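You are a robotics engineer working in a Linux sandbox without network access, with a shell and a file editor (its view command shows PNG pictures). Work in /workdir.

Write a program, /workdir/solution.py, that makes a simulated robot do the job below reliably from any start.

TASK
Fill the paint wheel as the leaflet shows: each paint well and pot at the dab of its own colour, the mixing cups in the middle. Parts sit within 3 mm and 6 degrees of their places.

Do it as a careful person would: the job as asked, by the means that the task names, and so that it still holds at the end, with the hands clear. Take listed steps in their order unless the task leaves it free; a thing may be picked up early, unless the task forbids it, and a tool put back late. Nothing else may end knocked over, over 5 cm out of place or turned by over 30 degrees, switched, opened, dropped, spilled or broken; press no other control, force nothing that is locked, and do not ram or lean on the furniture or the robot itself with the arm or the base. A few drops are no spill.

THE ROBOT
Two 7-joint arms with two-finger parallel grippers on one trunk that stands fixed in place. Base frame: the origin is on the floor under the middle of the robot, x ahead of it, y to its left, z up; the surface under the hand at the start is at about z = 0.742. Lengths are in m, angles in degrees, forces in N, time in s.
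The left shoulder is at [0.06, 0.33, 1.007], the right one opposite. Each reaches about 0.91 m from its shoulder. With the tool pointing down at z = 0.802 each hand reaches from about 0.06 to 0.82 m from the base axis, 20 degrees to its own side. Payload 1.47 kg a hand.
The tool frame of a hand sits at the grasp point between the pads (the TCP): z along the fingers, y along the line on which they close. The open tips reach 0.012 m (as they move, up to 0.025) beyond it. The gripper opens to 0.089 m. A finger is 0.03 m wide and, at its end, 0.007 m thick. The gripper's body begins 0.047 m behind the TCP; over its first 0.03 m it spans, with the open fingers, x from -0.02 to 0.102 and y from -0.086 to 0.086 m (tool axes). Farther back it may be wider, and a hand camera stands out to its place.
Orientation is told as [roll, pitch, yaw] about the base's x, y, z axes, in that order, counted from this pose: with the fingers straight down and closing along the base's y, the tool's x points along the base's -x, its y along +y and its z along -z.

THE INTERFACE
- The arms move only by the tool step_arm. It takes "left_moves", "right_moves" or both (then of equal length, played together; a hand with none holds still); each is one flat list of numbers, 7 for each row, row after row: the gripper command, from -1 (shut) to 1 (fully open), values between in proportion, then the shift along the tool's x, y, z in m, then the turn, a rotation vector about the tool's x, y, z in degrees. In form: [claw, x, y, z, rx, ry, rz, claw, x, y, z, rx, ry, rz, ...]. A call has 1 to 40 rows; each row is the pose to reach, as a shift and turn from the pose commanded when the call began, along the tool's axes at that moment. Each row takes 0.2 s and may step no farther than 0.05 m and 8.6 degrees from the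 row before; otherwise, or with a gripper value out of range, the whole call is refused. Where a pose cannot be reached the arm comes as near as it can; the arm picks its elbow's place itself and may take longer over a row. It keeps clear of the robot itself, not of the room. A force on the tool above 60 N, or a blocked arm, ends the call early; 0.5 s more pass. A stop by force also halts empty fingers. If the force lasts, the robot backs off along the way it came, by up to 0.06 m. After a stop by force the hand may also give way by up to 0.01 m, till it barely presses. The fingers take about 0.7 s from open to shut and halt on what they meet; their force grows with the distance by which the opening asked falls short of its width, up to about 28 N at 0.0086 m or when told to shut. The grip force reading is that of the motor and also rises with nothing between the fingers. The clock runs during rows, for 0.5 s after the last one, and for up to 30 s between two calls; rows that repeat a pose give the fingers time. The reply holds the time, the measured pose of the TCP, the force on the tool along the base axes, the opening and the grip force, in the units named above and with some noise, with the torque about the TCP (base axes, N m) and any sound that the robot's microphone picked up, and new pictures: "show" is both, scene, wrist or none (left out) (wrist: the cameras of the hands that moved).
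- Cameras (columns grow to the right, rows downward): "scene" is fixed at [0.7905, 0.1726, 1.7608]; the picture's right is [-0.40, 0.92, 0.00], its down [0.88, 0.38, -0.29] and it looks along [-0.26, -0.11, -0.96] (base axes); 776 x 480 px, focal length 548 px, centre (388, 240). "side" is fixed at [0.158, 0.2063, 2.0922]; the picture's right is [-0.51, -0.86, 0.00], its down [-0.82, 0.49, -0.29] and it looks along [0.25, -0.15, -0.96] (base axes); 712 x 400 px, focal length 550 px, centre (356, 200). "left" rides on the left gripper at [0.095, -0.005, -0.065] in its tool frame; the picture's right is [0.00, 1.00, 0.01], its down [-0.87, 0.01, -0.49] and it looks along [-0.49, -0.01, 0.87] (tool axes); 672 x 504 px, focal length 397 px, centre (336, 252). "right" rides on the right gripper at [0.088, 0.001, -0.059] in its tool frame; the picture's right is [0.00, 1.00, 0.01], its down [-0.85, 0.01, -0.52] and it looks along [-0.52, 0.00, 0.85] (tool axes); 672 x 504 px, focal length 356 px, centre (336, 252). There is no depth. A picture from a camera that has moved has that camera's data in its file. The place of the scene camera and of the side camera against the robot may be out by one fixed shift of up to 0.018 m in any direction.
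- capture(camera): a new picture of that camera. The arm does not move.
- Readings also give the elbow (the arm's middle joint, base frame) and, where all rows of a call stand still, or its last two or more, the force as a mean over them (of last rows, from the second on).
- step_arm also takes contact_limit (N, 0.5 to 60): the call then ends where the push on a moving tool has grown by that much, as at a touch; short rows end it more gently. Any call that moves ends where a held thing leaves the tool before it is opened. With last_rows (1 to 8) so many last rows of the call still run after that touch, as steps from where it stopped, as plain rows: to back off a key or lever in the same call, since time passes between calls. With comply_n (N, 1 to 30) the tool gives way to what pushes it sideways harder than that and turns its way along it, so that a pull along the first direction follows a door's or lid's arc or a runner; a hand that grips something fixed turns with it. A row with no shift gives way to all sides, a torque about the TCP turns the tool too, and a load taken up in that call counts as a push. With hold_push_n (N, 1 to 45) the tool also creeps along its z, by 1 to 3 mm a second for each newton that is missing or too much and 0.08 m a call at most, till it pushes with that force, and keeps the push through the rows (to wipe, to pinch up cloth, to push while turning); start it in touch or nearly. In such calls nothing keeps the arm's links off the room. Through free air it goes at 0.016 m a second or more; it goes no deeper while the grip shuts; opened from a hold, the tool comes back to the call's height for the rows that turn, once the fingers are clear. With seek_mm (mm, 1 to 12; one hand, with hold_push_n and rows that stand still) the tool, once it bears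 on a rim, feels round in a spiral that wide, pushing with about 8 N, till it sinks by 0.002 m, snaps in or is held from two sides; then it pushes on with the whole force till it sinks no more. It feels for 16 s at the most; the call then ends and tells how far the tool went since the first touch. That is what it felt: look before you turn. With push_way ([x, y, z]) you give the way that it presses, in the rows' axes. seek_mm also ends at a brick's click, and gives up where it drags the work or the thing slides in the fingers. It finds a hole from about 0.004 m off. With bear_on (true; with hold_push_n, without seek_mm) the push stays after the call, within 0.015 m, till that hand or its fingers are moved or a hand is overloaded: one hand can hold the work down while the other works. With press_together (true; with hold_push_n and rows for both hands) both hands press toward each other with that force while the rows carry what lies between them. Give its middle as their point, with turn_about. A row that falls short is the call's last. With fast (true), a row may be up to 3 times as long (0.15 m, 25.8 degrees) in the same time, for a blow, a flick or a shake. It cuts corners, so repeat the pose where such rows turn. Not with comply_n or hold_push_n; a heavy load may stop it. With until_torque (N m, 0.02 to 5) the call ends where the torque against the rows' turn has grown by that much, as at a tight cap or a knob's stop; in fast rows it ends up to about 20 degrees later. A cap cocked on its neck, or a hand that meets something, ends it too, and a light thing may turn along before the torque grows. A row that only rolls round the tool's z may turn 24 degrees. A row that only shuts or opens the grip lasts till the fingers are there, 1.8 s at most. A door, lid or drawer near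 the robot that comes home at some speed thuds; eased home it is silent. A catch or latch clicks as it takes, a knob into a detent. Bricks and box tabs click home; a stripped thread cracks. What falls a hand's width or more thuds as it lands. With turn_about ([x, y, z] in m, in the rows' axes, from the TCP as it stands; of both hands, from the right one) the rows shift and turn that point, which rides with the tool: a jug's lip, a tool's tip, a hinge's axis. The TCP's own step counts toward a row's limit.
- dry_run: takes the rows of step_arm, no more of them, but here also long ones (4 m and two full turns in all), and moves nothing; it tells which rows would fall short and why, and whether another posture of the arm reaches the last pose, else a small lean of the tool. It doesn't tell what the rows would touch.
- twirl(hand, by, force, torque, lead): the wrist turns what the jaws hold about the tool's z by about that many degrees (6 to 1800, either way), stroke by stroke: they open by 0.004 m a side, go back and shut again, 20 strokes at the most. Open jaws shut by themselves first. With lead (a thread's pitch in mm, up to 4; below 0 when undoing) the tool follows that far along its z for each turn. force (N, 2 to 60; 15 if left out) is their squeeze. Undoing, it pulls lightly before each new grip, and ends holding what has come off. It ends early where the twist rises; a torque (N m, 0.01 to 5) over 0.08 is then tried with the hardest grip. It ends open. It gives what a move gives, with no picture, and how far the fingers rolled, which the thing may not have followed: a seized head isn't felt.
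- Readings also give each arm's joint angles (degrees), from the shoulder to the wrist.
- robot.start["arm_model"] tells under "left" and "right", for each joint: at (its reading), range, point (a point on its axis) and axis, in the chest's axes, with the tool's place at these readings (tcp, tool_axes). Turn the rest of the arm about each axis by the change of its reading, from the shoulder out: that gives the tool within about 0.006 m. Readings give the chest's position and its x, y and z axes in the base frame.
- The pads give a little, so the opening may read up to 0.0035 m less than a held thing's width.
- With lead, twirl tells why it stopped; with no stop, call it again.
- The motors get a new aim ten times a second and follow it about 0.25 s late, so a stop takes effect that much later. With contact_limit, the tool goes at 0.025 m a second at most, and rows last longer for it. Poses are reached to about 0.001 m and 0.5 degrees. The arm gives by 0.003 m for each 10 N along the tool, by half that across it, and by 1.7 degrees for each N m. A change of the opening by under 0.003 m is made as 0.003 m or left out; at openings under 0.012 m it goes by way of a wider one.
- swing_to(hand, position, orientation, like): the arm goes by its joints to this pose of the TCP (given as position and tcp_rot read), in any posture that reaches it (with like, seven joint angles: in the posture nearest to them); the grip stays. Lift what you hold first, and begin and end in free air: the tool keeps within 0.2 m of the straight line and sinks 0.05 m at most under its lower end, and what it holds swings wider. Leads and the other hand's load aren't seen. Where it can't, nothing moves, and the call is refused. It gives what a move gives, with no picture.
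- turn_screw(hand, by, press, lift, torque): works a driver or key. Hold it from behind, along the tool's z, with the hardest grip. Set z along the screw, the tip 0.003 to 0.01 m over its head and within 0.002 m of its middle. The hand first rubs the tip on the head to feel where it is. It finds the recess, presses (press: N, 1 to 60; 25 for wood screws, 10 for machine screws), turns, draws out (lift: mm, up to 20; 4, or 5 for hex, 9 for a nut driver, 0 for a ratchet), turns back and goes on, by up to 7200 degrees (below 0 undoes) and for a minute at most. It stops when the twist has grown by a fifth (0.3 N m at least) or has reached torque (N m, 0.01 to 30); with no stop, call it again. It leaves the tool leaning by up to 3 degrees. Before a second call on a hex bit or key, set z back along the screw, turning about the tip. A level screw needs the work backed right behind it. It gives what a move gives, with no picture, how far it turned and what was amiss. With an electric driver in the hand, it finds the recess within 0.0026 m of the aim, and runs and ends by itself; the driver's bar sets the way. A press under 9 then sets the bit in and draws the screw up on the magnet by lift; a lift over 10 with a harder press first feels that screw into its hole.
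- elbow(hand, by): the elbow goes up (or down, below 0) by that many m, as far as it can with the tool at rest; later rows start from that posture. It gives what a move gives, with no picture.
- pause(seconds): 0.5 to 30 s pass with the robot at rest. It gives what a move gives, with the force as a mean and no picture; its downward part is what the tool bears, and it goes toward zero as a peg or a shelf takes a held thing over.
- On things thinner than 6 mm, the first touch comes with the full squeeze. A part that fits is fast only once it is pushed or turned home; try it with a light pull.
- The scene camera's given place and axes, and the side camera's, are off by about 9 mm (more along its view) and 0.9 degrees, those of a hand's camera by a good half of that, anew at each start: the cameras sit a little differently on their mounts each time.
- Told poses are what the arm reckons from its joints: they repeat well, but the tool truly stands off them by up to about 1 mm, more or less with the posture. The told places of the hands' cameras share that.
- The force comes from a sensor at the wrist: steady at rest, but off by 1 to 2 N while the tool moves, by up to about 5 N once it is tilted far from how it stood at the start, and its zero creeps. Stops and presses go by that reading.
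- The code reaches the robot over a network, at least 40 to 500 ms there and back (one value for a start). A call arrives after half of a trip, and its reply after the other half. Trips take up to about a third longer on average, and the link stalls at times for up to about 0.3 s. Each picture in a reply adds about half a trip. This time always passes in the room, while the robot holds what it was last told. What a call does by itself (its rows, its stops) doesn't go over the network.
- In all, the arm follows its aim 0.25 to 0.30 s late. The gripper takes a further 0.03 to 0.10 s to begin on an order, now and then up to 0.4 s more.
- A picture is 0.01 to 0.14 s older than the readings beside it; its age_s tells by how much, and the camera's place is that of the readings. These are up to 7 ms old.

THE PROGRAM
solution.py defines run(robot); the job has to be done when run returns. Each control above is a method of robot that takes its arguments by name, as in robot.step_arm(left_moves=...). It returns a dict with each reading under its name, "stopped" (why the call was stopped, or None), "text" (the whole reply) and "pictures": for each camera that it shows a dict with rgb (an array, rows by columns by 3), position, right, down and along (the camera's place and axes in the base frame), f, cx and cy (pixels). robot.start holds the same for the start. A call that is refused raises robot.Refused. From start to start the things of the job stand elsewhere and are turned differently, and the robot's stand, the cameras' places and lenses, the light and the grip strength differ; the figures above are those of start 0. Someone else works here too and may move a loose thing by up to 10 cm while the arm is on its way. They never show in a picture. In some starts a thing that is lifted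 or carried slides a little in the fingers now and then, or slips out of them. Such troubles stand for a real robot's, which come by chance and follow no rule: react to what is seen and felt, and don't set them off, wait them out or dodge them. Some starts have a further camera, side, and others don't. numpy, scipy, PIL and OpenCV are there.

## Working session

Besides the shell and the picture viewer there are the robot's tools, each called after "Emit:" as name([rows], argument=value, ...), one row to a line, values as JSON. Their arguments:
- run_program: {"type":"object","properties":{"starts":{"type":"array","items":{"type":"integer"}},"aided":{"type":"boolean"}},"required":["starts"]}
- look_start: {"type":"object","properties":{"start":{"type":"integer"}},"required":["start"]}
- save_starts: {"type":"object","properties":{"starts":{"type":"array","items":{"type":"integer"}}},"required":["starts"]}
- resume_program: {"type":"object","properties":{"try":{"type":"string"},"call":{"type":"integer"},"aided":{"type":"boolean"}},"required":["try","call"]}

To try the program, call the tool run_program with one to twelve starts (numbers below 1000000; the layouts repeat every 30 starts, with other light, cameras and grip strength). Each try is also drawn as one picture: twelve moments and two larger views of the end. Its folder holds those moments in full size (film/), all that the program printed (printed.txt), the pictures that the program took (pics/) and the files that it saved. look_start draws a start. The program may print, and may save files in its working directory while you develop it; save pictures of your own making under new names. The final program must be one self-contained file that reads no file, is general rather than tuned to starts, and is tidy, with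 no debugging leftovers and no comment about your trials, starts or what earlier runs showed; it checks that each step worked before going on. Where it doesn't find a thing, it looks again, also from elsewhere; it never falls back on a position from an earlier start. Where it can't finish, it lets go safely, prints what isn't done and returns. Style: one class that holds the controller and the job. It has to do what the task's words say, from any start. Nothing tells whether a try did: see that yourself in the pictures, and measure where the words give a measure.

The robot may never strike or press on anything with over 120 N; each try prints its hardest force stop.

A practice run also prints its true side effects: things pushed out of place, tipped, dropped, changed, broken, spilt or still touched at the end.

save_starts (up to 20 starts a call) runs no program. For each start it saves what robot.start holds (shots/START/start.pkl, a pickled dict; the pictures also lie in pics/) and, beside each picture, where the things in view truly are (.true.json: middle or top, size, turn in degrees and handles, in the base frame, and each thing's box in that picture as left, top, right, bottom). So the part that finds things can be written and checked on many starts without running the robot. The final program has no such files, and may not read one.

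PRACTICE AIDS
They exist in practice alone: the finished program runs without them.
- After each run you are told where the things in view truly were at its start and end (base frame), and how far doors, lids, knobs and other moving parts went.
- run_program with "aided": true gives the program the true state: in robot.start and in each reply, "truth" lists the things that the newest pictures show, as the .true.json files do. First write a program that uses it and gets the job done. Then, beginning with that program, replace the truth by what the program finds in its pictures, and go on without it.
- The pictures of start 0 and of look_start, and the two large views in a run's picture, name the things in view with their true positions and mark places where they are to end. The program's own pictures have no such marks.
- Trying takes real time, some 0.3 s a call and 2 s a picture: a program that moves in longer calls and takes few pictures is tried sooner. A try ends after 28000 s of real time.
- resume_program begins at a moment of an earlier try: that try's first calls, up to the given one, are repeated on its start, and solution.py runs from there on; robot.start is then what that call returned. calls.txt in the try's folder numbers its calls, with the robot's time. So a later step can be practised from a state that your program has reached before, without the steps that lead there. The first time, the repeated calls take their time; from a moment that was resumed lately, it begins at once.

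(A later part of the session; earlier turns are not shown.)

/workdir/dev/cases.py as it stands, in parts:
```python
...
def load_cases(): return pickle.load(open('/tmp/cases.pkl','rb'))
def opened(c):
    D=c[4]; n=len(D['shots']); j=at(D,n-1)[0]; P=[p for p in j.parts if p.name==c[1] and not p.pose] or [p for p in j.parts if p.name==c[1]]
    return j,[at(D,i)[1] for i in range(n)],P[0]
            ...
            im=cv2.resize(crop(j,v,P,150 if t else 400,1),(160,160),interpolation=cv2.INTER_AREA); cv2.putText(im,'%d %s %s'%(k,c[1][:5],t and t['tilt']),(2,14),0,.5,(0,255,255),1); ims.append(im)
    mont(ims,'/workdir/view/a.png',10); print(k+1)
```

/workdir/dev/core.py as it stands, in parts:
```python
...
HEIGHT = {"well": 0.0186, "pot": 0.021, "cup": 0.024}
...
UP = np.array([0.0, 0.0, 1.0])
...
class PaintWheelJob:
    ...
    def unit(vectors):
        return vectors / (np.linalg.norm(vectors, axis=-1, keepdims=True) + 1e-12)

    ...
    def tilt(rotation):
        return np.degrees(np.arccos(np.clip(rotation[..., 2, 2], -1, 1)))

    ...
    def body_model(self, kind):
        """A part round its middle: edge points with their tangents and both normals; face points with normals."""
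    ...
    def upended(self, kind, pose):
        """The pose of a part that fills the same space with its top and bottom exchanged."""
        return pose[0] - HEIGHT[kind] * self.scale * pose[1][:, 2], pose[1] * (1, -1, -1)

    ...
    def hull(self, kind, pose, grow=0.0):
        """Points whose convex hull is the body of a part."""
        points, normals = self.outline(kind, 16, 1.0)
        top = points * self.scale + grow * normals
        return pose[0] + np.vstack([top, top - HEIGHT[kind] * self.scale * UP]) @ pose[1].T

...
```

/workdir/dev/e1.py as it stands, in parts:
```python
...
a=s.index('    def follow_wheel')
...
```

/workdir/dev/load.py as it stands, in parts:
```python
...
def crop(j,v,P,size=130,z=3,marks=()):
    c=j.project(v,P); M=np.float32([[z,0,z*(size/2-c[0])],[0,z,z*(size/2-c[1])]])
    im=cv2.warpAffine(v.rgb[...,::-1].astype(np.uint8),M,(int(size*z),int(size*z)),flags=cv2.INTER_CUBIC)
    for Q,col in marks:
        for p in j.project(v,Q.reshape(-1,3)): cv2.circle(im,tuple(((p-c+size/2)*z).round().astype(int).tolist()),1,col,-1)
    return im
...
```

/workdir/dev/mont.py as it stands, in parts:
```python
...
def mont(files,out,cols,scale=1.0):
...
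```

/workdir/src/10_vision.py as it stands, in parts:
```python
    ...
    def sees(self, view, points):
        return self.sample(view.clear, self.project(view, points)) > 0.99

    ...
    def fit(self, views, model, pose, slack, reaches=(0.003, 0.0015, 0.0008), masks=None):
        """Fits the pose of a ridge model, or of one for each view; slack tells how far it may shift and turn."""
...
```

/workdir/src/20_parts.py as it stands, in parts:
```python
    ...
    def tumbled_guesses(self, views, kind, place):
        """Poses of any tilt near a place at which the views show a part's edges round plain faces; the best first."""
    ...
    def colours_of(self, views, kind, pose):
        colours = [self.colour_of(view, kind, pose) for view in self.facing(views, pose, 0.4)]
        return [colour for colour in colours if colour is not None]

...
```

```bash
cd /workdir/dev && cat > t31.py <<'E'
from cases import *
from multiprocessing import Pool
C=load_cases()
def vis(j,kind,pose,eye):
    E,_=j.body_model(kind); P=E[0]-HEIGHT[kind]*j.scale/2*UP; e=(eye-pose[0])@pose[1]-P
    m=((E[2:]*j.unit(e)).sum(2).max(0)>0.05); return np.stack([P,P,E[1]])[:,m]
def one(a):
    k,n=a; cv2.setNumThreads(1); c=C[k]; j,V,part=opened(c); t=c[3]; part.pose=None; part.seat=None; V=V[:n]
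    g=j.tumbled_guesses(V,part.kind,c[2])[0]; s='%d n%d %s T%s s%.2f'%(k,len(V),c[1][:4],t and t['tilt'],g.score)
    for M in (j.edge_model,lambda *a:vis(j,*a)):
        pose=g.pose
        for _ in range(2): f=j.fit(V,[M(part.kind,pose,v.place) for v in V],pose,(0.003, 0.003, 0.003, 8, 8, 8)); pose=f.pose
        s+=' | q%.2f t%d d%.1f'%(f.quality,j.tilt(pose[1]),1000*np.linalg.norm(j.hull(part.kind,pose).mean(0)-t['centre']) if t else -1)
    for face in pose,j.upended(part.kind,pose):
        col=j.colours_of(V,part.kind,face)
        if col: s+=' '+str(np.median(col,0).round(2))
    ims=[crop(j,v,pose[0],120,1.33,[(pose[0]+vis(j,part.kind,pose,v.place)[0]@pose[1].T,(0,0,255))]) for v in ([v for v in V if j.sees(v,pose[0])]+V)[:2]]
    cv2.putText(ims[0],str(k),(2,14),0,.5,(0,255,255),1); return s,ims
with Pool() as p: R=p.map(one,[(k,8) for k in (13,24,34,40,43,53,55,56,68,72,77,78,84,90,95,97,98,99)]+[(k,3) for k in (24,43,72,77,84,95,78)],1)
print('\n'.join(r[0] for r in R)); mont(sum([r[1] for r in R],[]),'/workdir/view/a.png',10)
E
export OMP_NUM_THREADS=1 OPENBLAS_NUM_THREADS=1; python3 t31.py
```

```text
13 n7 ochr T0 s0.15 | q0.20 t67 d390.5 | q0.13 t72 d388.9 [1.67 1.68 1.66]
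24 n7 sap  T90 s0.39 | q0.43 t83 d0.7 | q0.39 t84 d0.7 [1.05 1.06 1.03] [0.52 0.92 0.4 ]
34 n7 pale T90 s0.17 | q0.27 t84 d342.8 | q0.24 t84 d341.6 [0.44 1.39 1.47]
40 n7 mixi TNone s0.30 | q0.42 t91 d-1.0 | q0.31 t88 d-1.0 [0.84 0.81 0.78]
43 n8 scar T180 s0.35 | q0.46 t1 d2.8 | q0.46 t1 d2.6 [0.98 0.97 0.96]
53 n8 umbe TNone s0.23 | q0.42 t21 d-1.0 | q0.35 t23 d-1.0 [0.94 0.93 0.91]
55 n3 sand TNone s0.25 | q0.36 t40 d-1.0 | q0.35 t29 d-1.0 [1.02 1.02 1.02]
56 n3 crim TNone s0.27 | q0.49 t71 d-1.0 | q0.46 t74 d-1.0 [0.88 0.41 0.46]
68 n8 viol T180 s0.32 | q0.40 t0 d1.2 | q0.35 t1 d1.3 [1.02 1.02 1.01]
72 n8 umbe T180 s0.21 | q0.30 t3 d0.6 | q0.39 t0 d0.2 [0.97 0.97 0.96]
77 n8 mint T165 s0.35 | q0.33 t13 d1.1 | q0.34 t15 d1.1 [0.97 0.96 0.95]
78 n8 sky  T90 s0.23 | q0.13 t8 d481.8 | q0.17 t12 d480.3 [0.95 0.94 0.93]
84 n8 lemo T180 s0.30 | q0.46 t2 d1.2 | q0.48 t1 d1.1 [0.99 0.98 0.98]
90 n8 lamp T90 s0.27 | q0.53 t89 d0.8 | q0.43 t89 d0.8 [0.37 0.39 0.39] [1.36 1.33 1.31]
95 n8 crim T90 s0.26 | q0.26 t86 d141.8 | q0.17 t87 d141.6 [1.46 1.42 1.39]
97 n8 sky  T90 s0.18 | q0.18 t1 d585.7 | q0.20 t3 d586.3 [1.   0.99 0.99]
98 n8 mixi TNone s0.23 | q0.43 t89 d-1.0 | q0.39 t90 d-1.0 [1.23 1.22 1.18] [0.9  0.88 0.87]
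99 n8 mixi TNone s0.16 | q0.10 t64 d-1.0 | q0.14 t63 d-1.0 [1.75 1.8  1.8 ]
24 n3 sap  T90 s0.29 | q0.45 t82 d0.6 | q0.41 t83 d0.5
43 n3 scar T180 s0.26 | q0.57 t2 d2.4 | q0.43 t2 d2.4 [1.   0.99 0.99]
72 n3 umbe T180 s0.19 | q0.33 t2 d0.6 | q0.47 t2 d0.3 [0.98 0.98 0.98]
77 n3 mint T165 s0.24 | q0.38 t13 d1.2 | q0.37 t13 d1.2 [0.97 0.97 0.95]
84 n3 lemo T180 s0.23 | q0.34 t90 d6.7 | q0.40 t91 d7.2 [1.16 1.16 1.14] [1.47 1.46 1.45]
95 n3 crim T90 s0.26 | q0.31 t62 d161.4 | q0.27 t62 d161.1
78 n3 sky  T90 s0.18 | q0.27 t94 d604.6 | q0.22 t80 d605.3
```

View /workdir/view/a.png

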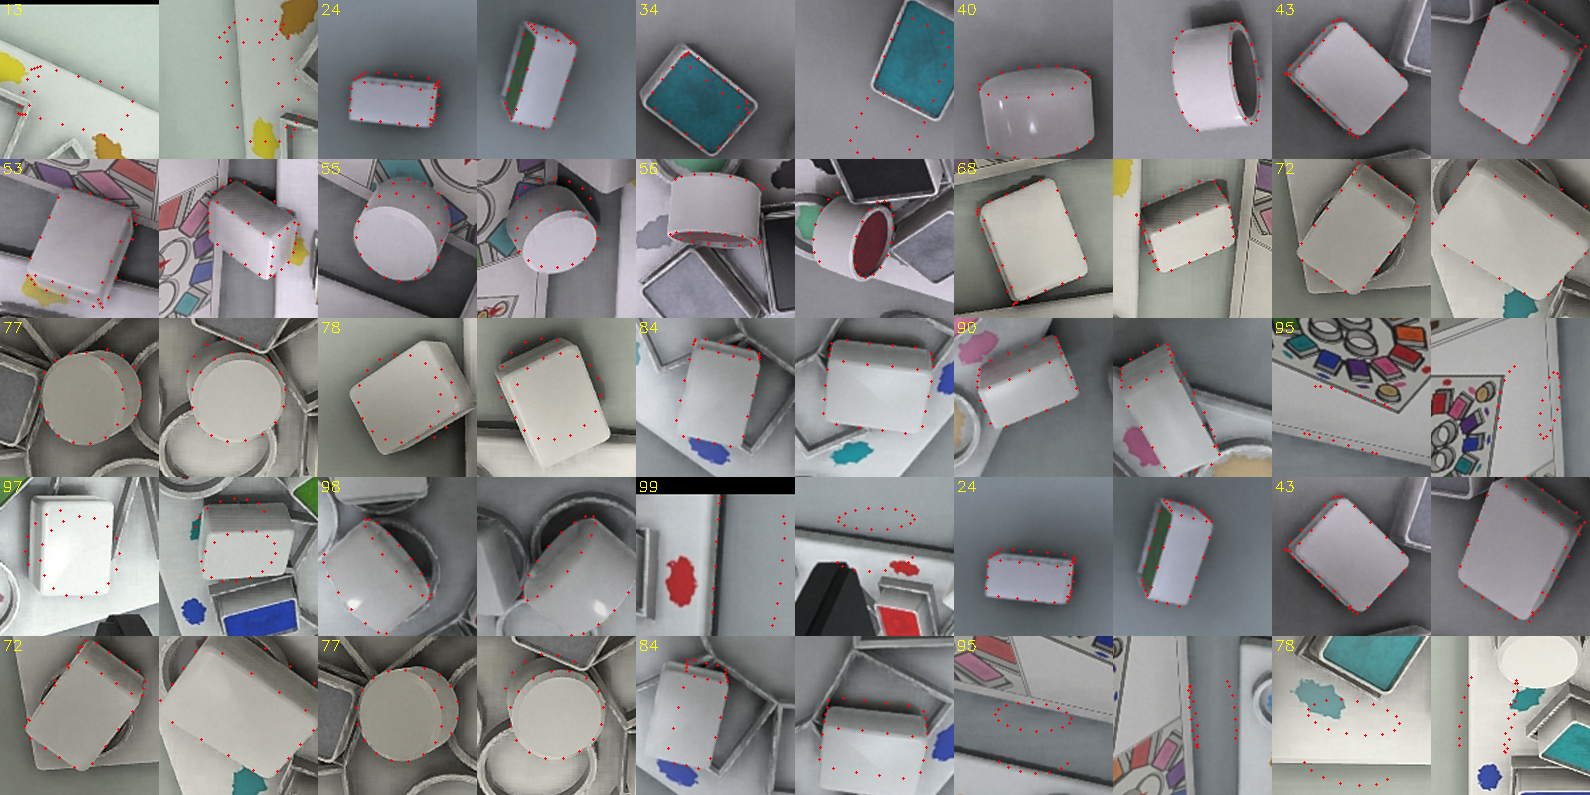

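```bash
cd /workdir; wc -l src/*.py dev/debug.py; cat src/00_head.py src/10_vision.py
```

```text
  225 src/00_head.py
  267 src/10_vision.py
  187 src/20_parts.py
  115 src/30_room.py
  114 src/40_arm.py
  188 src/50_motion.py
   80 src/60_grips.py
  419 src/70_job.py
  110 dev/debug.py
 1705 total
"""Fills the paint wheel in the leaflet's order: paint wells, gouache pots, mixing cups.

Lengths are in metres and angles in degrees. The pose of a hand is the array
[x, y, z, lean along x, lean along y, heading]: the lean tips the fingers away
from straight down, the heading points to the camera's side of the hand. The
pose of a thing is a pair (middle of its top, rotation matrix).
"""
from contextlib import suppress
from types import SimpleNamespace as Record

import cv2
import numpy as np
from scipy import ndimage
from scipy.optimize import least_squares, linear_sum_assignment
from scipy.sparse.csgraph import dijkstra
from scipy.spatial.distance import cdist
from scipy.spatial.transform import Rotation

# The kit at its nominal size; its actual scale is measured.
HALF = {"well": (0.020, 0.015), "pot": (0.017, 0.017), "cup": (0.022, 0.022)}
HEIGHT = {"well": 0.0186, "pot": 0.021, "cup": 0.024}
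RIM = {"well": 0.0013, "pot": 0.002, "cup": 0.0032}
# A part's edges as seen from its side: the insets of the rim's far and near edge and of the foot, the rim's rise.
EDGES = {"well": (0.0001, 0.0014, 0.0002, 0), "pot": (0.0005, 0.0022, 0.0004, 0), "cup": (0.0013, 0.0016, 0.0006, 0.001)}
WELL_DIAGONAL, CORNER_TURN = 0.048, 54.5
PLATE_HALF, PLATE_HEIGHT, WALL_HEIGHT = 0.135, 0.012, 0.007
CREST, CHAMFER_FOOT, WALL_WIDTH, PLAY = 0.0063, 0.0052, 0.0028, 0.0004
WELL_CIRCLE, DAB_CIRCLE, POT_CIRCLE, CUP_CIRCLE = 0.090, 0.1255, 0.1485, 0.031
LEAFLET_WIDTH, LEAFLET_LENGTH, LEAFLET_SLOPE = 0.42, 0.297, 62.0

# Each paint: its kind of part, the bearing of its dab on the wheel, its colour against white.
PAINTS = {
    "scarlet": ("well", 0, (0.95, 0.25, 0.23)),
    "orange": ("well", 30, (1.10, 0.53, 0.23)),
    "ochre": ("well", 60, (0.93, 0.68, 0.28)),
    "lemon yellow": ("well", 90, (1.10, 1.02, 0.28)),
    "lamp black": ("well", 120, (0.24, 0.24, 0.25)),
    "pale grey": ("well", 150, (0.68, 0.71, 0.74)),
    "umber": ("well", 180, (0.52, 0.33, 0.26)),
    "sap green": ("well", 210, (0.38, 0.65, 0.26)),
    "turquoise": ("well", 240, (0.23, 0.73, 0.79)),
    "ultramarine": ("well", 270, (0.27, 0.35, 0.87)),
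    "violet": ("well", 300, (0.53, 0.32, 0.71)),
    "rose": ("well", 330, (1.06, 0.55, 0.77)),
    "sky blue": ("pot", 45, (0.46, 0.74, 0.96)),
    "mint green": ("pot", 135, (0.51, 0.87, 0.68)),
    "crimson": ("pot", 225, (0.54, 0.20, 0.25)),
    "sand": ("pot", 315, (0.93, 0.82, 0.62)),
}
CUP_COLOUR = (0.52, 0.52, 0.52)
LEAFLET_STEPS = (
    ("scarlet", "orange", "ochre", "lemon yellow"),
    ("turquoise", "ultramarine", "violet", "rose"),
    ("lamp black", "pale grey", "umber", "sap green"),
    ("sand", "crimson", "mint green", "sky blue"),
    ("mixing",),
)

# The space over the table in which things are sought.
SPACE_LOW, SPACE_HIGH, CELL, TALLEST = np.array([0.24, -0.72]), np.array([1.04, 0.72]), 0.008, 0.26
# Bottles and jars that may stand in the way: the radii of their caps or mouths, and of their bodies at most.
CAP_RADII, BOTTLE_RADIUS = (0.009, 0.03), 0.04

# The robot.
HANDS = {"left": 1, "right": -1}
USUAL_TABLE, NEAREST_WALL = 0.742, 0.475
UPPER_ARM, FOREARM, FOREARM_BEND, WRIST_OFFSET, HAND_LENGTH = 0.2977, 0.3512, 12.75, 0.076, 0.247
FULL_OPENING, FINGER_HALF_WIDTH, FINGER_THICKNESS = 0.089, 0.015, 0.007
HOVER, SURVEY_HEIGHT = 0.065, 0.3
ROW = np.array([0.04, 0.04, 0.04, 6.8, 6.8, 6.8])
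# Balls (x, y, z, radius; tool axes) that hold the hand. The first one holds the fingers.
HAND_BALLS = np.array([
    (0, 0, 0.005, 0.042), (0, 0.055, -0.047, 0.028), (0, -0.055, -0.047, 0.028),
    (0, 0.022, -0.078, 0.038), (0, -0.022, -0.078, 0.038), (0, 0.012, -0.125, 0.042),
    (0, -0.012, -0.125, 0.042), (0, 0, -0.172, 0.05), (0, 0, -0.215, 0.044),
    (0, 0, -0.258, 0.044), (-0.04, 0, -0.1, 0.03), (0.058, 0, -0.105, 0.02),
])
# Ways to grip: the lean about the jaws' axis, the shift along the part, the share of its free height.
GRIP_WAYS = np.array([(lean, shift, depth) for lean in (-14, -7, 0, 7, 14, 21, 28, 35, 40, 44, 48, 52)
                      for shift in (-0.009, -0.004, 0, 0.004) for depth in (0.83, 0.6)]
                     + [(lean, 0.006, 1.1) for lean in (64, 72, 80, 86)] + [(-40, 0, 1.1)])
SQUEEZE, REGRIP_COST, MOST_RIGHTING = 0.008, 2.0, 56
UP = np.array([0.0, 0.0, 1.0])
LIFT = np.array([0.0, 0.0, 1.0, 0.0, 0.0, 0.0])
# Poses (x, y, lean along x, heading) from which the left hand surveys its side; the right one mirrors them.
SURVEY = ((0.50, 0.14, 0, -165), (0.60, 0.16, 10, -90), (0.74, 0.28, 30, 0), (0.62, 0.22, 10, 80), (0.50, 0.30, 22, 0))
# Rounds of looking for a lost part: the hand's twists and leans, and how far under the place its camera aims.
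LOOKING_ROUNDS = (((0, 100, -100), (24, 12, 12), 0), ((-145, -65, 0, 65, 145), (12, 0, 0, 0, 12), 0.07))


class PaintWheelJob:
    """The controller of both arms, what is known about the table, and the job itself."""

    def __init__(self, robot):
        self.robot = robot
        self.reading = robot.start
        self.chest = np.array(robot.start["chest position"], float)
        self.arm_model = robot.start["arm_model"]
        self.shoulder = {hand: self.chest + self.arm_model[hand]["point"][0] for hand in HANDS}
        self.jaws = {hand: FULL_OPENING for hand in HANDS}
        self.fixed_cameras = [name for name in robot.start["pictures"] if name not in HANDS]
        self.mount = {name: np.zeros(6) for name in robot.start["pictures"]}
        self.cast = {name: np.ones(3) for name in robot.start["pictures"]}
        self.camera_in_hand = {hand: self.camera_line(hand) for hand in HANDS}
        self.random = np.random.default_rng(0)
        self.table, self.scale = USUAL_TABLE, 1.0
        self.wheel = self.leaflet = self.front = None
        self.tall, self.set_aside = np.ones((1, 1, 1)), []
        self.walls = [(self.toward(side), NEAREST_WALL) for side in (90, 270)]
        self.seats = [self.new_seat(name, kind, bearing) for name, (kind, bearing, _) in PAINTS.items()]
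        self.seats += [self.new_seat("mixing", "cup", bearing) for bearing in (90, 210, 330)]
        self.parts = [Record(name=seat.name, kind=seat.kind, pose=None, seat=None, lost_at=None) for seat in self.seats]

    # ------------------------------------------------------------------ geometry

    @staticmethod
    def turn(vector):
        return Rotation.from_rotvec(vector, degrees=True).as_matrix()

    @staticmethod
    def unit(vectors):
        return vectors / (np.linalg.norm(vectors, axis=-1, keepdims=True) + 1e-12)

    @staticmethod
    def toward(bearing):
        """Level unit vectors with these bearings."""
        angle = np.radians(bearing)
        return np.stack([np.cos(angle), np.sin(angle), np.zeros_like(angle)], -1)

    @staticmethod
    def bearing(vectors):
        return np.degrees(np.arctan2(vectors[..., 1], vectors[..., 0]))

    @staticmethod
    def wrap(angle, period=360.0):
        return (angle + period / 2) % period - period / 2

    @staticmethod
    def tilt(rotation):
        return np.degrees(np.arccos(np.clip(rotation[..., 2, 2], -1, 1)))

    def levelling(self, rotation, most=180):
        """The shortest turn that stands a thing with these axes upright, or so many degrees of it."""
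        return self.turn(self.unit(np.cross(rotation[:, 2], UP)) * min(self.tilt(rotation), most))

    @staticmethod
    def combinations(*axes):
        """One row for each combination of the values on the axes."""
        return np.stack(np.meshgrid(*axes, indexing="ij"), -1).reshape(-1, len(axes)).astype(float)

    def new_seat(self, name, kind, bearing):
        circle = {"well": WELL_CIRCLE, "pot": POT_CIRCLE, "cup": CUP_CIRCLE}[kind]
        way = self.toward(bearing)
        return Record(name=name, kind=kind, bearing=bearing, middle=circle * way,
                      dab=(DAB_CIRCLE if kind == "well" else circle) * way)

    def on_wheel(self, points):
        """Base-frame places of points given in the wheel's nominal frame."""
        return self.wheel[0] + self.scale * points @ self.wheel[1].T

    def seated_pose(self, seat):
        top = self.on_wheel(seat.middle + HEIGHT[seat.kind] * UP)
        return top, self.wheel[1] @ self.turn(seat.bearing * UP)

    def outline(self, kind, count=24, spread=0.78):
        """Points round a part of nominal size, with their outward normals."""
        length, width = HALF[kind]
        if kind != "well":
            normals = self.toward(np.arange(count) * 360 / count)
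            return length * normals, normals
        normals = np.repeat(self.toward(np.arange(4) * 90.0), count // 4, 0)
        along = np.tile(np.linspace(-spread, spread, count // 4), 4)[:, None]
        return (normals + along * np.cross(UP, normals)) * (length, width, 0), normals

    def rim_model(self, kind):
        """The bright rim of a part: points on its inner and outer edge, and its tangents."""
        points, normals = self.outline(kind, 40)
        return np.stack([(points - RIM[kind] * normals) * self.scale, points * self.scale,
                         np.cross(UP, normals)])

    def edge_model(self, kind, pose, eye):
        """A part's silhouette from the eye, and the near inner edge of its rim, in the form of rim_model."""
        points, normals = self.outline(kind, 40)
        far, near, foot, rise = EDGES[kind]
        eye = (eye - pose[0]) @ pose[1] / self.scale
        facing, tangents = ((eye - points) * normals).sum(1) > 0, np.cross(UP, normals)
        pieces = [(points - far * normals + rise * UP, facing != (eye[2] > 0)),
                  (points - foot * normals - HEIGHT[kind] * UP, facing != (eye[2] < -HEIGHT[kind])),
                  (points - near * normals + rise * UP, (normals @ self.unit(eye) > -0.2) & (eye[2] > 0))]
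        return np.concatenate([np.stack([spots * self.scale] * 2 + [tangents])[:, shown] for spots, shown in pieces], 1)

    def body_model(self, kind):
        """A part round its middle: edge points with their tangents and both normals; face points with normals."""
        (points, normals), half = self.outline(kind, 16, 0.7), np.r_[HALF[kind], HEIGHT[kind] / 2]
        ends = [np.tile(side * UP, (len(points), 1)) for side in (1, -1)]
        edges = [((points + half * end) * self.scale, np.cross(UP, normals), normals, end) for end in ends]
        faces = [((0.45 * points + half * end)[::2] * self.scale, end[::2]) for end in ends]
        faces.append((self.outline(kind, 16, 0.45)[0] * self.scale, normals))
        if kind == "well":
            posts = self.combinations((-1, 1), (-1, 1), (-0.6, 0, 0.6))
            edges.append((posts * half * self.scale, 0 * posts + UP, posts * (1, 0, 0), posts * (0, 1, 0)))
        return np.concatenate(edges, 1), np.concatenate(faces, 1)

    def upended(self, kind, pose):
        """The pose of a part that fills the same space with its top and bottom exchanged."""
        return pose[0] - HEIGHT[kind] * self.scale * pose[1][:, 2], pose[1] * (1, -1, -1)

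    def wall_model(self, scale):
        """The bright tops of the seats' walls, in the form of rim_model."""
        pieces = []
        for seat in self.seats:
            rotation = self.turn(seat.bearing * UP)
            points, normals = (item @ rotation.T for item in self.outline(seat.kind, 20, 0.6))
            inner = seat.middle + points + PLAY * normals
            outer = inner + WALL_WIDTH * normals
            pieces.append(np.stack([(inner + CHAMFER_FOOT * UP) * scale, (outer + CREST * UP) * scale,
                                    np.cross(UP, normals)]))
        return np.concatenate(pieces, 1)

    def hull(self, kind, pose, grow=0.0):
        """Points whose convex hull is the body of a part."""
        points, normals = self.outline(kind, 16, 1.0)
        top = points * self.scale + grow * normals
        return pose[0] + np.vstack([top, top - HEIGHT[kind] * self.scale * UP]) @ pose[1].T

    # ------------------------------------------------------------------ pictures

    def new_view(self, camera, picture):
        """A picture with its camera's geometry and a mask of what the robot doesn't hide."""
        axes = np.stack([picture["right"], picture["down"], picture["along"]], 1)
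        rgb = np.asarray(picture["rgb"], np.float32)
        view = Record(camera=camera, rgb=rgb, focal=float(picture["f"]),
                      centre=np.array([picture["cx"], picture["cy"]]) - 0.5,
                      told=(np.array(picture["position"], float), Rotation.from_matrix(axes).as_matrix()),
                      pale=np.log((rgb / self.cast[camera]).min(2).astype(np.float32) + 60),
                      clear=np.zeros(rgb.shape[:2], np.float32))
        self.set_mount(view, self.mount[camera])
        view.clear[2:-2, 2:-2] = 1
        for hand in HANDS:
            if hand == camera:
                for finger in self.finger_boxes(hand):
                    self.blot(view, view.clear, finger)
            else:
                ball = self.unit(self.combinations(*[(-1, -0.4, 0.4, 1)] * 3))
                for middle, radius in zip(*self.present_balls(hand)):
                    self.blot(view, view.clear, middle + (radius + 0.012) * ball)
        return view

    def set_mount(self, view, error):
        """Corrects the told place of a view's camera by a shift and a turn in its own axes."""
        view.place = view.told[0] + view.told[1] @ error[:3]
        view.axes = view.told[1] @ self.turn(error[3:])

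    def look(self, camera):
        return self.new_view(camera, self.robot.capture(camera=camera)["pictures"][camera])

    @staticmethod
    def project(view, points):
        local = (points - view.place) @ view.axes
        return local[..., :2] / np.maximum(local[..., 2:], 1e-3) * view.focal + view.centre

    @staticmethod
    def sample(image, pixels):
        """The image's values at these pixels; zero outside it."""
        flat = np.clip(pixels.reshape(-1, 2), -9, 9999).astype(np.float32)
        sheet = np.pad(flat, ((0, 2048 - len(flat) % 2048), (0, 0))).reshape(-1, 2048, 2)
        values = cv2.remap(image, sheet, None, cv2.INTER_LINEAR)
        return values.reshape(-1, *image.shape[2:])[:len(flat)].reshape(pixels.shape[:-1] + image.shape[2:])

    def sees(self, view, points):
        return self.sample(view.clear, self.project(view, points)) > 0.99

    def blot(self, view, mask, points):
        """Clears the mask where the convex body round the points appears."""
        points = points[(points - view.place) @ view.axes[:, 2] > 0.02]
        if len(points) > 2:
            cv2.fillConvexPoly(mask, cv2.convexHull(self.project(view, points).round().astype(np.int32)), 0)

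    def sheet(self, low, high, height, step):
        """A level grid of points; its rows follow x and its columns y."""
        xs, ys = np.arange(low[0], high[0], step), np.arange(low[1], high[1], step)
        return self.combinations(xs, ys, [height]).reshape(len(xs), len(ys), 3)

    @staticmethod
    def shifted_mean(layers, offsets, border):
        """The mean of the layers, each read at its own offset; a border is cut off all round."""
        shape = np.array(layers[0].shape) - 2 * border
        total = np.zeros(shape, layers[0].dtype)
        for layer, corner in zip(layers, np.round(offsets).astype(int) + border):
            total += layer[tuple(map(slice, corner, corner + shape))]
        return total / np.float32(len(layers))

    @staticmethod
    def structure(view):
        """A picture's structure tensor, scaled so that a clean edge has trace one."""
        logs = cv2.GaussianBlur(np.log(view.rgb + 150), (0, 0), 1.2)
        across, down = cv2.Sobel(logs, -1, 1, 0), cv2.Sobel(logs, -1, 0, 1)
        tensor = cv2.GaussianBlur(np.stack([across ** 2, across * down, down ** 2], 2).sum(3), (0, 0), 1.8)
        trace = tensor[..., 0] + tensor[..., 2]
        noise = 5 * np.percentile(trace, 30) + 0.05 * cv2.dilate(trace, np.ones((25, 25))) + 2e-5
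        return tensor * (view.clear / (trace + noise))[..., None]

    def edge_field(self, views, points):
        """The views' mean structure tensor at points that lie close together, and how plain they look."""
        tensor, count = 0, 0
        for view in views:
            pixels = self.project(view, points)
            ray = (self.project(view, points.reshape(-1, 3).mean(0)) - view.centre) / view.focal
            across, down = self.unit(view.axes.T[:2] - np.outer(ray, view.axes[:, 2]))
            terms = np.outer(across, across), 2 * np.outer(across, down), np.outer(down, down)
            tensor = tensor + self.sample(self.structure(view), pixels) @ np.float32(terms).reshape(3, 9)
            count = count + self.sample(view.clear, pixels)
        plain = np.maximum(count - tensor[..., ::4].sum(-1), 0)
        return Record(tensor=tensor / (count[..., None] + 1), plain=plain / (count + 1))

    @staticmethod
    def edge_strength(field, way):
        """From 0 to 1, how clearly a field has an edge that runs this way through each point."""
        return np.maximum(field.tensor @ np.float32(np.eye(3) - 4 * np.outer(way, way)).ravel(), 0)

    def find_ridges(self, view, model, pose, reach, clear):
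        """Seeks each piece of a bright ridge near where the pose puts it; one without width is an edge."""
        inner, outer, tangent = model @ pose[1].T
        middle = pose[0] + (inner + outer) / 2
        pixels = self.project(view, middle)
        along = self.project(view, middle + 0.0012 * tangent) - pixels
        across = self.unit(along[:, ::-1] * (-1, 1))
        span = self.project(view, pose[0] + outer) - self.project(view, pose[0] + inner)
        half = np.maximum(abs((span * across).sum(1)) / 2, 0.9)
        sight = view.place - middle
        zoom = view.focal / np.maximum(-sight @ view.axes[:, 2], 0.04)
        slope = (sight * np.cross(tangent, pose[1][:, 2])).sum(1) / np.maximum(sight @ pose[1][:, 2], 1e-6)
        shifts = np.linspace(-1, 1, 41) * np.maximum(reach * zoom, 1.8)[:, None]
        probes = half[:, None] * (-1, -1, 1, 1) + (-0.9, 0.9, -0.9, 0.9)
        spots = pixels[:, None, None] + (shifts[:, :, None] + probes[:, None])[..., None] * across[:, None, None]
        level = np.mean([self.sample(view.pale, spots + k * along[:, None, None]) for k in (-1, 0, 1)], 0)
        rise, fall = level[..., 1] - level[..., 0], level[..., 2] - level[..., 3]
        strength = np.where(span.any(1)[:, None], rise + fall + np.minimum(rise, fall), abs(rise - fall))
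        strength = ndimage.gaussian_filter1d(strength, 1.0, axis=1)
        best, index = strength.argmax(1), np.arange(len(middle))
        shown = (self.sample(clear, spots[:, 14:27:6]).min((1, 2)) > 0.99) & ((abs(slope) < 2.2) | ~span.any(1))
        found = shown & (best > 0) & (best < 40) & (strength[index, best] > 0.05)
        return Record(points=((model[0] + model[1]) / 2)[found], across=across[found], zoom=zoom[found],
                      pixels=(pixels + shifts[index, best, None] * across)[found], shown=int(shown.sum()))

    def misfit(self, view, ridges, pose, stretch=1.0):
        """How many pixels each ridge piece lies beside its place under the pose."""
        pixels = self.project(view, pose[0] + stretch * ridges.points @ pose[1].T)
        return ((pixels - ridges.pixels) * ridges.across).sum(1)

    def fit(self, views, model, pose, slack, reaches=(0.003, 0.0015, 0.0008), masks=None):
        """Fits the pose of a ridge model, or of one for each view; slack tells how far it may shift and turn."""
        masks = masks or [view.clear for view in views]
        models = model if isinstance(model, list) else [model] * len(views)
        slack, change = np.asarray(slack, float), np.zeros(6)

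        def moved(by):
            return pose[0] + by[:3] * slack[:3], self.turn(by[3:] * slack[3:]) @ pose[1]

        def errors(by):
            return np.concatenate([self.misfit(view, each, moved(by)) for view, each in zip(views, ridges)])

        for reach in reaches:
            ridges = [self.find_ridges(view, each, moved(change), reach, mask)
                      for view, each, mask in zip(views, models, masks)]
            zoom = np.concatenate([each.zoom for each in ridges])
            error = errors(change)
            slopes = np.stack([errors(change + 0.01 * axis) - error for axis in np.eye(6)], 1) / 0.01
            step = np.zeros(6)
            for width in (1.0, 0.5, 0.25, 0.2, 0.2):
                spread = np.maximum(width * reach * zoom, 0.5)
                weighted = slopes.T / (1 + ((error + slopes @ step) / spread) ** 2) ** 2
                step = -np.linalg.solve(weighted @ slopes + np.eye(6), weighted @ error + change)
            change = change + step
        agreeing = int((abs(errors(change)) < np.maximum(0.0003 * zoom, 0.6)).sum())
        shown = sum(each.shown for each in ridges)
        return Record(pose=moved(change), agreeing=agreeing, quality=agreeing / max(shown, 1),
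                      shown=shown / sum(each.shape[1] for each in models))

    # ------------------------------------------------------------------ the wheel

    @staticmethod
    def chroma(rgb):
        logs = np.log(np.asarray(rgb, np.float32) + 0.08)
        return logs - logs.mean(-1, keepdims=True)

    def match_dabs(self, view, middle, reach, yaws, scales):
        """Finds the wheel roughly, by the pattern of its coloured dabs."""
        step, border = 0.003, 58
        extent = reach + border * step
        grid = self.sheet(middle[:2] - extent, middle[:2] + extent, self.table + PLATE_HEIGHT, step)
        pixels = self.project(view, grid)
        chroma = self.chroma(view.rgb / 200)
        chroma -= np.median(chroma[::8, ::8], (0, 1))
        chroma = self.sample(chroma * view.clear[..., None], pixels)
        strength = np.linalg.norm(chroma, axis=2)
        layers, dabs = [], []
        for seat in self.seats:
            hue = self.chroma(PAINTS[seat.name][2]) if seat.name in PAINTS else np.zeros(3)
            if np.linalg.norm(hue) > 0.2:
                alike = np.clip((chroma @ self.unit(hue) / (strength + 1e-6) - 0.75) / 0.2, 0, 1)
                layers.append(cv2.GaussianBlur(alike * np.clip(strength / 0.2 - 0.4, 0, 1), (0, 0), 1.2))
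                dabs.append(seat.dab)
        best = Record(score=-1.0)
        for yaw, scale in self.combinations(yaws, scales):
            rotation = self.turn(yaw * UP)
            score = self.shifted_mean(layers, (np.array(dabs) @ rotation.T)[:, :2] * scale / step, border)
            row, column = np.unravel_index(score.argmax(), score.shape)
            if score[row, column] > best.score:
                best = Record(score=score[row, column], scale=scale,
                              pose=(grid[row + border, column + border], rotation))
        return best

    def spot_wheel(self, views):
        """Takes the wheel's rough pose from the view that shows it best; tells whether one does."""
        best = max((self.match_dabs(view, np.array([0.62, 0.0]), np.array([0.25, 0.35]),
                                    np.arange(0, 360, 4), self.scale * np.array([0.94, 1.0, 1.06]))
                    for view in views), key=lambda match: match.score)
        if best.score > 0.3:
            self.wheel = best.pose
        return best.score > 0.3

    def sight_wheel(self, view):
        """The walls' ridges in a view whose camera isn't calibrated yet, or None."""
        yaw = self.bearing(self.wheel[1][:, 0])
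        match = self.match_dabs(view, self.wheel[0], 0.06, yaw + np.arange(-6, 6.1, 1.5),
                                np.arange(0.86, 1.15, 0.02))
        model = self.wall_model(match.scale)
        fit = self.fit([view], model, match.pose, (0.004, 0.004, 0.004, 0.7, 0.7, 2),
                       (0.005, 0.004, 0.003, 0.0015, 0.001))
        if fit.quality < 0.45 or fit.agreeing < 60:
            return None
        ridges = self.find_ridges(view, model, fit.pose, 0.0008, view.clear)
        plate = self.toward(np.arange(15, 360, 30.0)) * 0.123 * match.scale @ fit.pose[1].T + fit.pose[0]
        white = self.sample(view.rgb, self.project(view, plate[self.sees(view, plate)]))
        return Record(view=view, ridges=ridges, scale=match.scale, pose=fit.pose, white=white)

    def calibrate(self, sightings):
        """Solves for the wheel's pose and scale and for how each camera sits on its mount."""
        cameras = sorted({each.view.camera for each in sightings})
        slack = np.array([[0.004] * 3 + [0.45] * 3 if name in HANDS else [0.012] * 3 + [0.8] * 3
                          for name in cameras])
        place, rotation = sightings[-1].pose

        def unpack(x):
            return ((place + x[:3] * 0.001, self.turn(x[3] * UP) @ self.turn(self.bearing(rotation[:, 0]) * UP)),
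                    sightings[-1].scale + x[4] * 0.01, x[5:5 + slack.size].reshape(-1, 6) * slack,
                    x[5 + slack.size:].reshape(-1, 3) * 0.0004)

        def errors(x, spread):
            pose, scale, mounts, drifts = unpack(x)
            terms = [x[5:]]
            for each, drift in zip(sightings, drifts):
                self.set_mount(each.view, mounts[cameras.index(each.view.camera)])
                error = self.misfit(each.view, each.ridges, (pose[0] + drift, pose[1]), scale / each.scale)
                terms.append(0.7 * error / (1 + (error / spread) ** 2) ** 0.35)
            return np.concatenate(terms)

        x = np.zeros(5 + slack.size + 3 * len(sightings))
        for spread in (50.0, 0.5):
            x = least_squares(errors, x, args=(spread,), method="lm", max_nfev=12 * len(x)).x
        self.wheel, self.scale, mounts, _ = unpack(x)
        self.table = self.wheel[0][2] - PLATE_HEIGHT * self.scale
        for name, mount in zip(cameras, mounts):
            white = np.vstack([each.white for each in sightings if each.view.camera == name]) + 1
            self.mount[name] = mount
            self.cast[name] = np.median(white / white.mean(1, keepdims=True), 0)

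    def wheel_model(self, parts):
        """The ridges of the empty seats' walls and of these parts' rims, in the wheel's frame."""
        empty = np.repeat([all(part.seat is not seat for part in parts) for seat in self.seats], 20)
        pieces = [self.wall_model(self.scale)[:, empty]]
        for part in parts:
            rim = self.rim_model(part.kind)[:, ::2] @ part.pose[1].T
            rim[:2] += part.pose[0] - self.wheel[0]
            pieces.append(rim @ self.wheel[1])
        return np.concatenate(pieces, 1)

    def align_camera(self, view):
        """Corrects how a fixed camera sits, so that it shows the wheel and the parts where they are."""
        pose = self.match_dabs(view, self.wheel[0], 0.07, self.bearing(self.wheel[1][:, 0]) + np.arange(-3, 3.1),
                               self.scale * np.array([0.98, 1.0, 1.02])).pose
        for reach in (0.25, 1.0):
            near = [part for part in self.located() if np.linalg.norm(part.pose[0] - self.wheel[0]) < reach]
            pose = self.fit([view], self.wheel_model(near), pose, (0.006, 0.006, 0.012, 0.8, 0.8, 1),
                            (0.006, 0.005, 0.003, 0.002)).pose
        back = self.wheel[1] @ pose[1].T
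        place = self.wheel[0] + back @ (view.place - pose[0])
        turn = Rotation.from_matrix(view.told[1].T @ back @ view.axes).as_rotvec(degrees=True)
        self.mount[view.camera] = np.r_[(place - view.told[0]) @ view.told[1], turn]
        self.set_mount(view, self.mount[view.camera])
```

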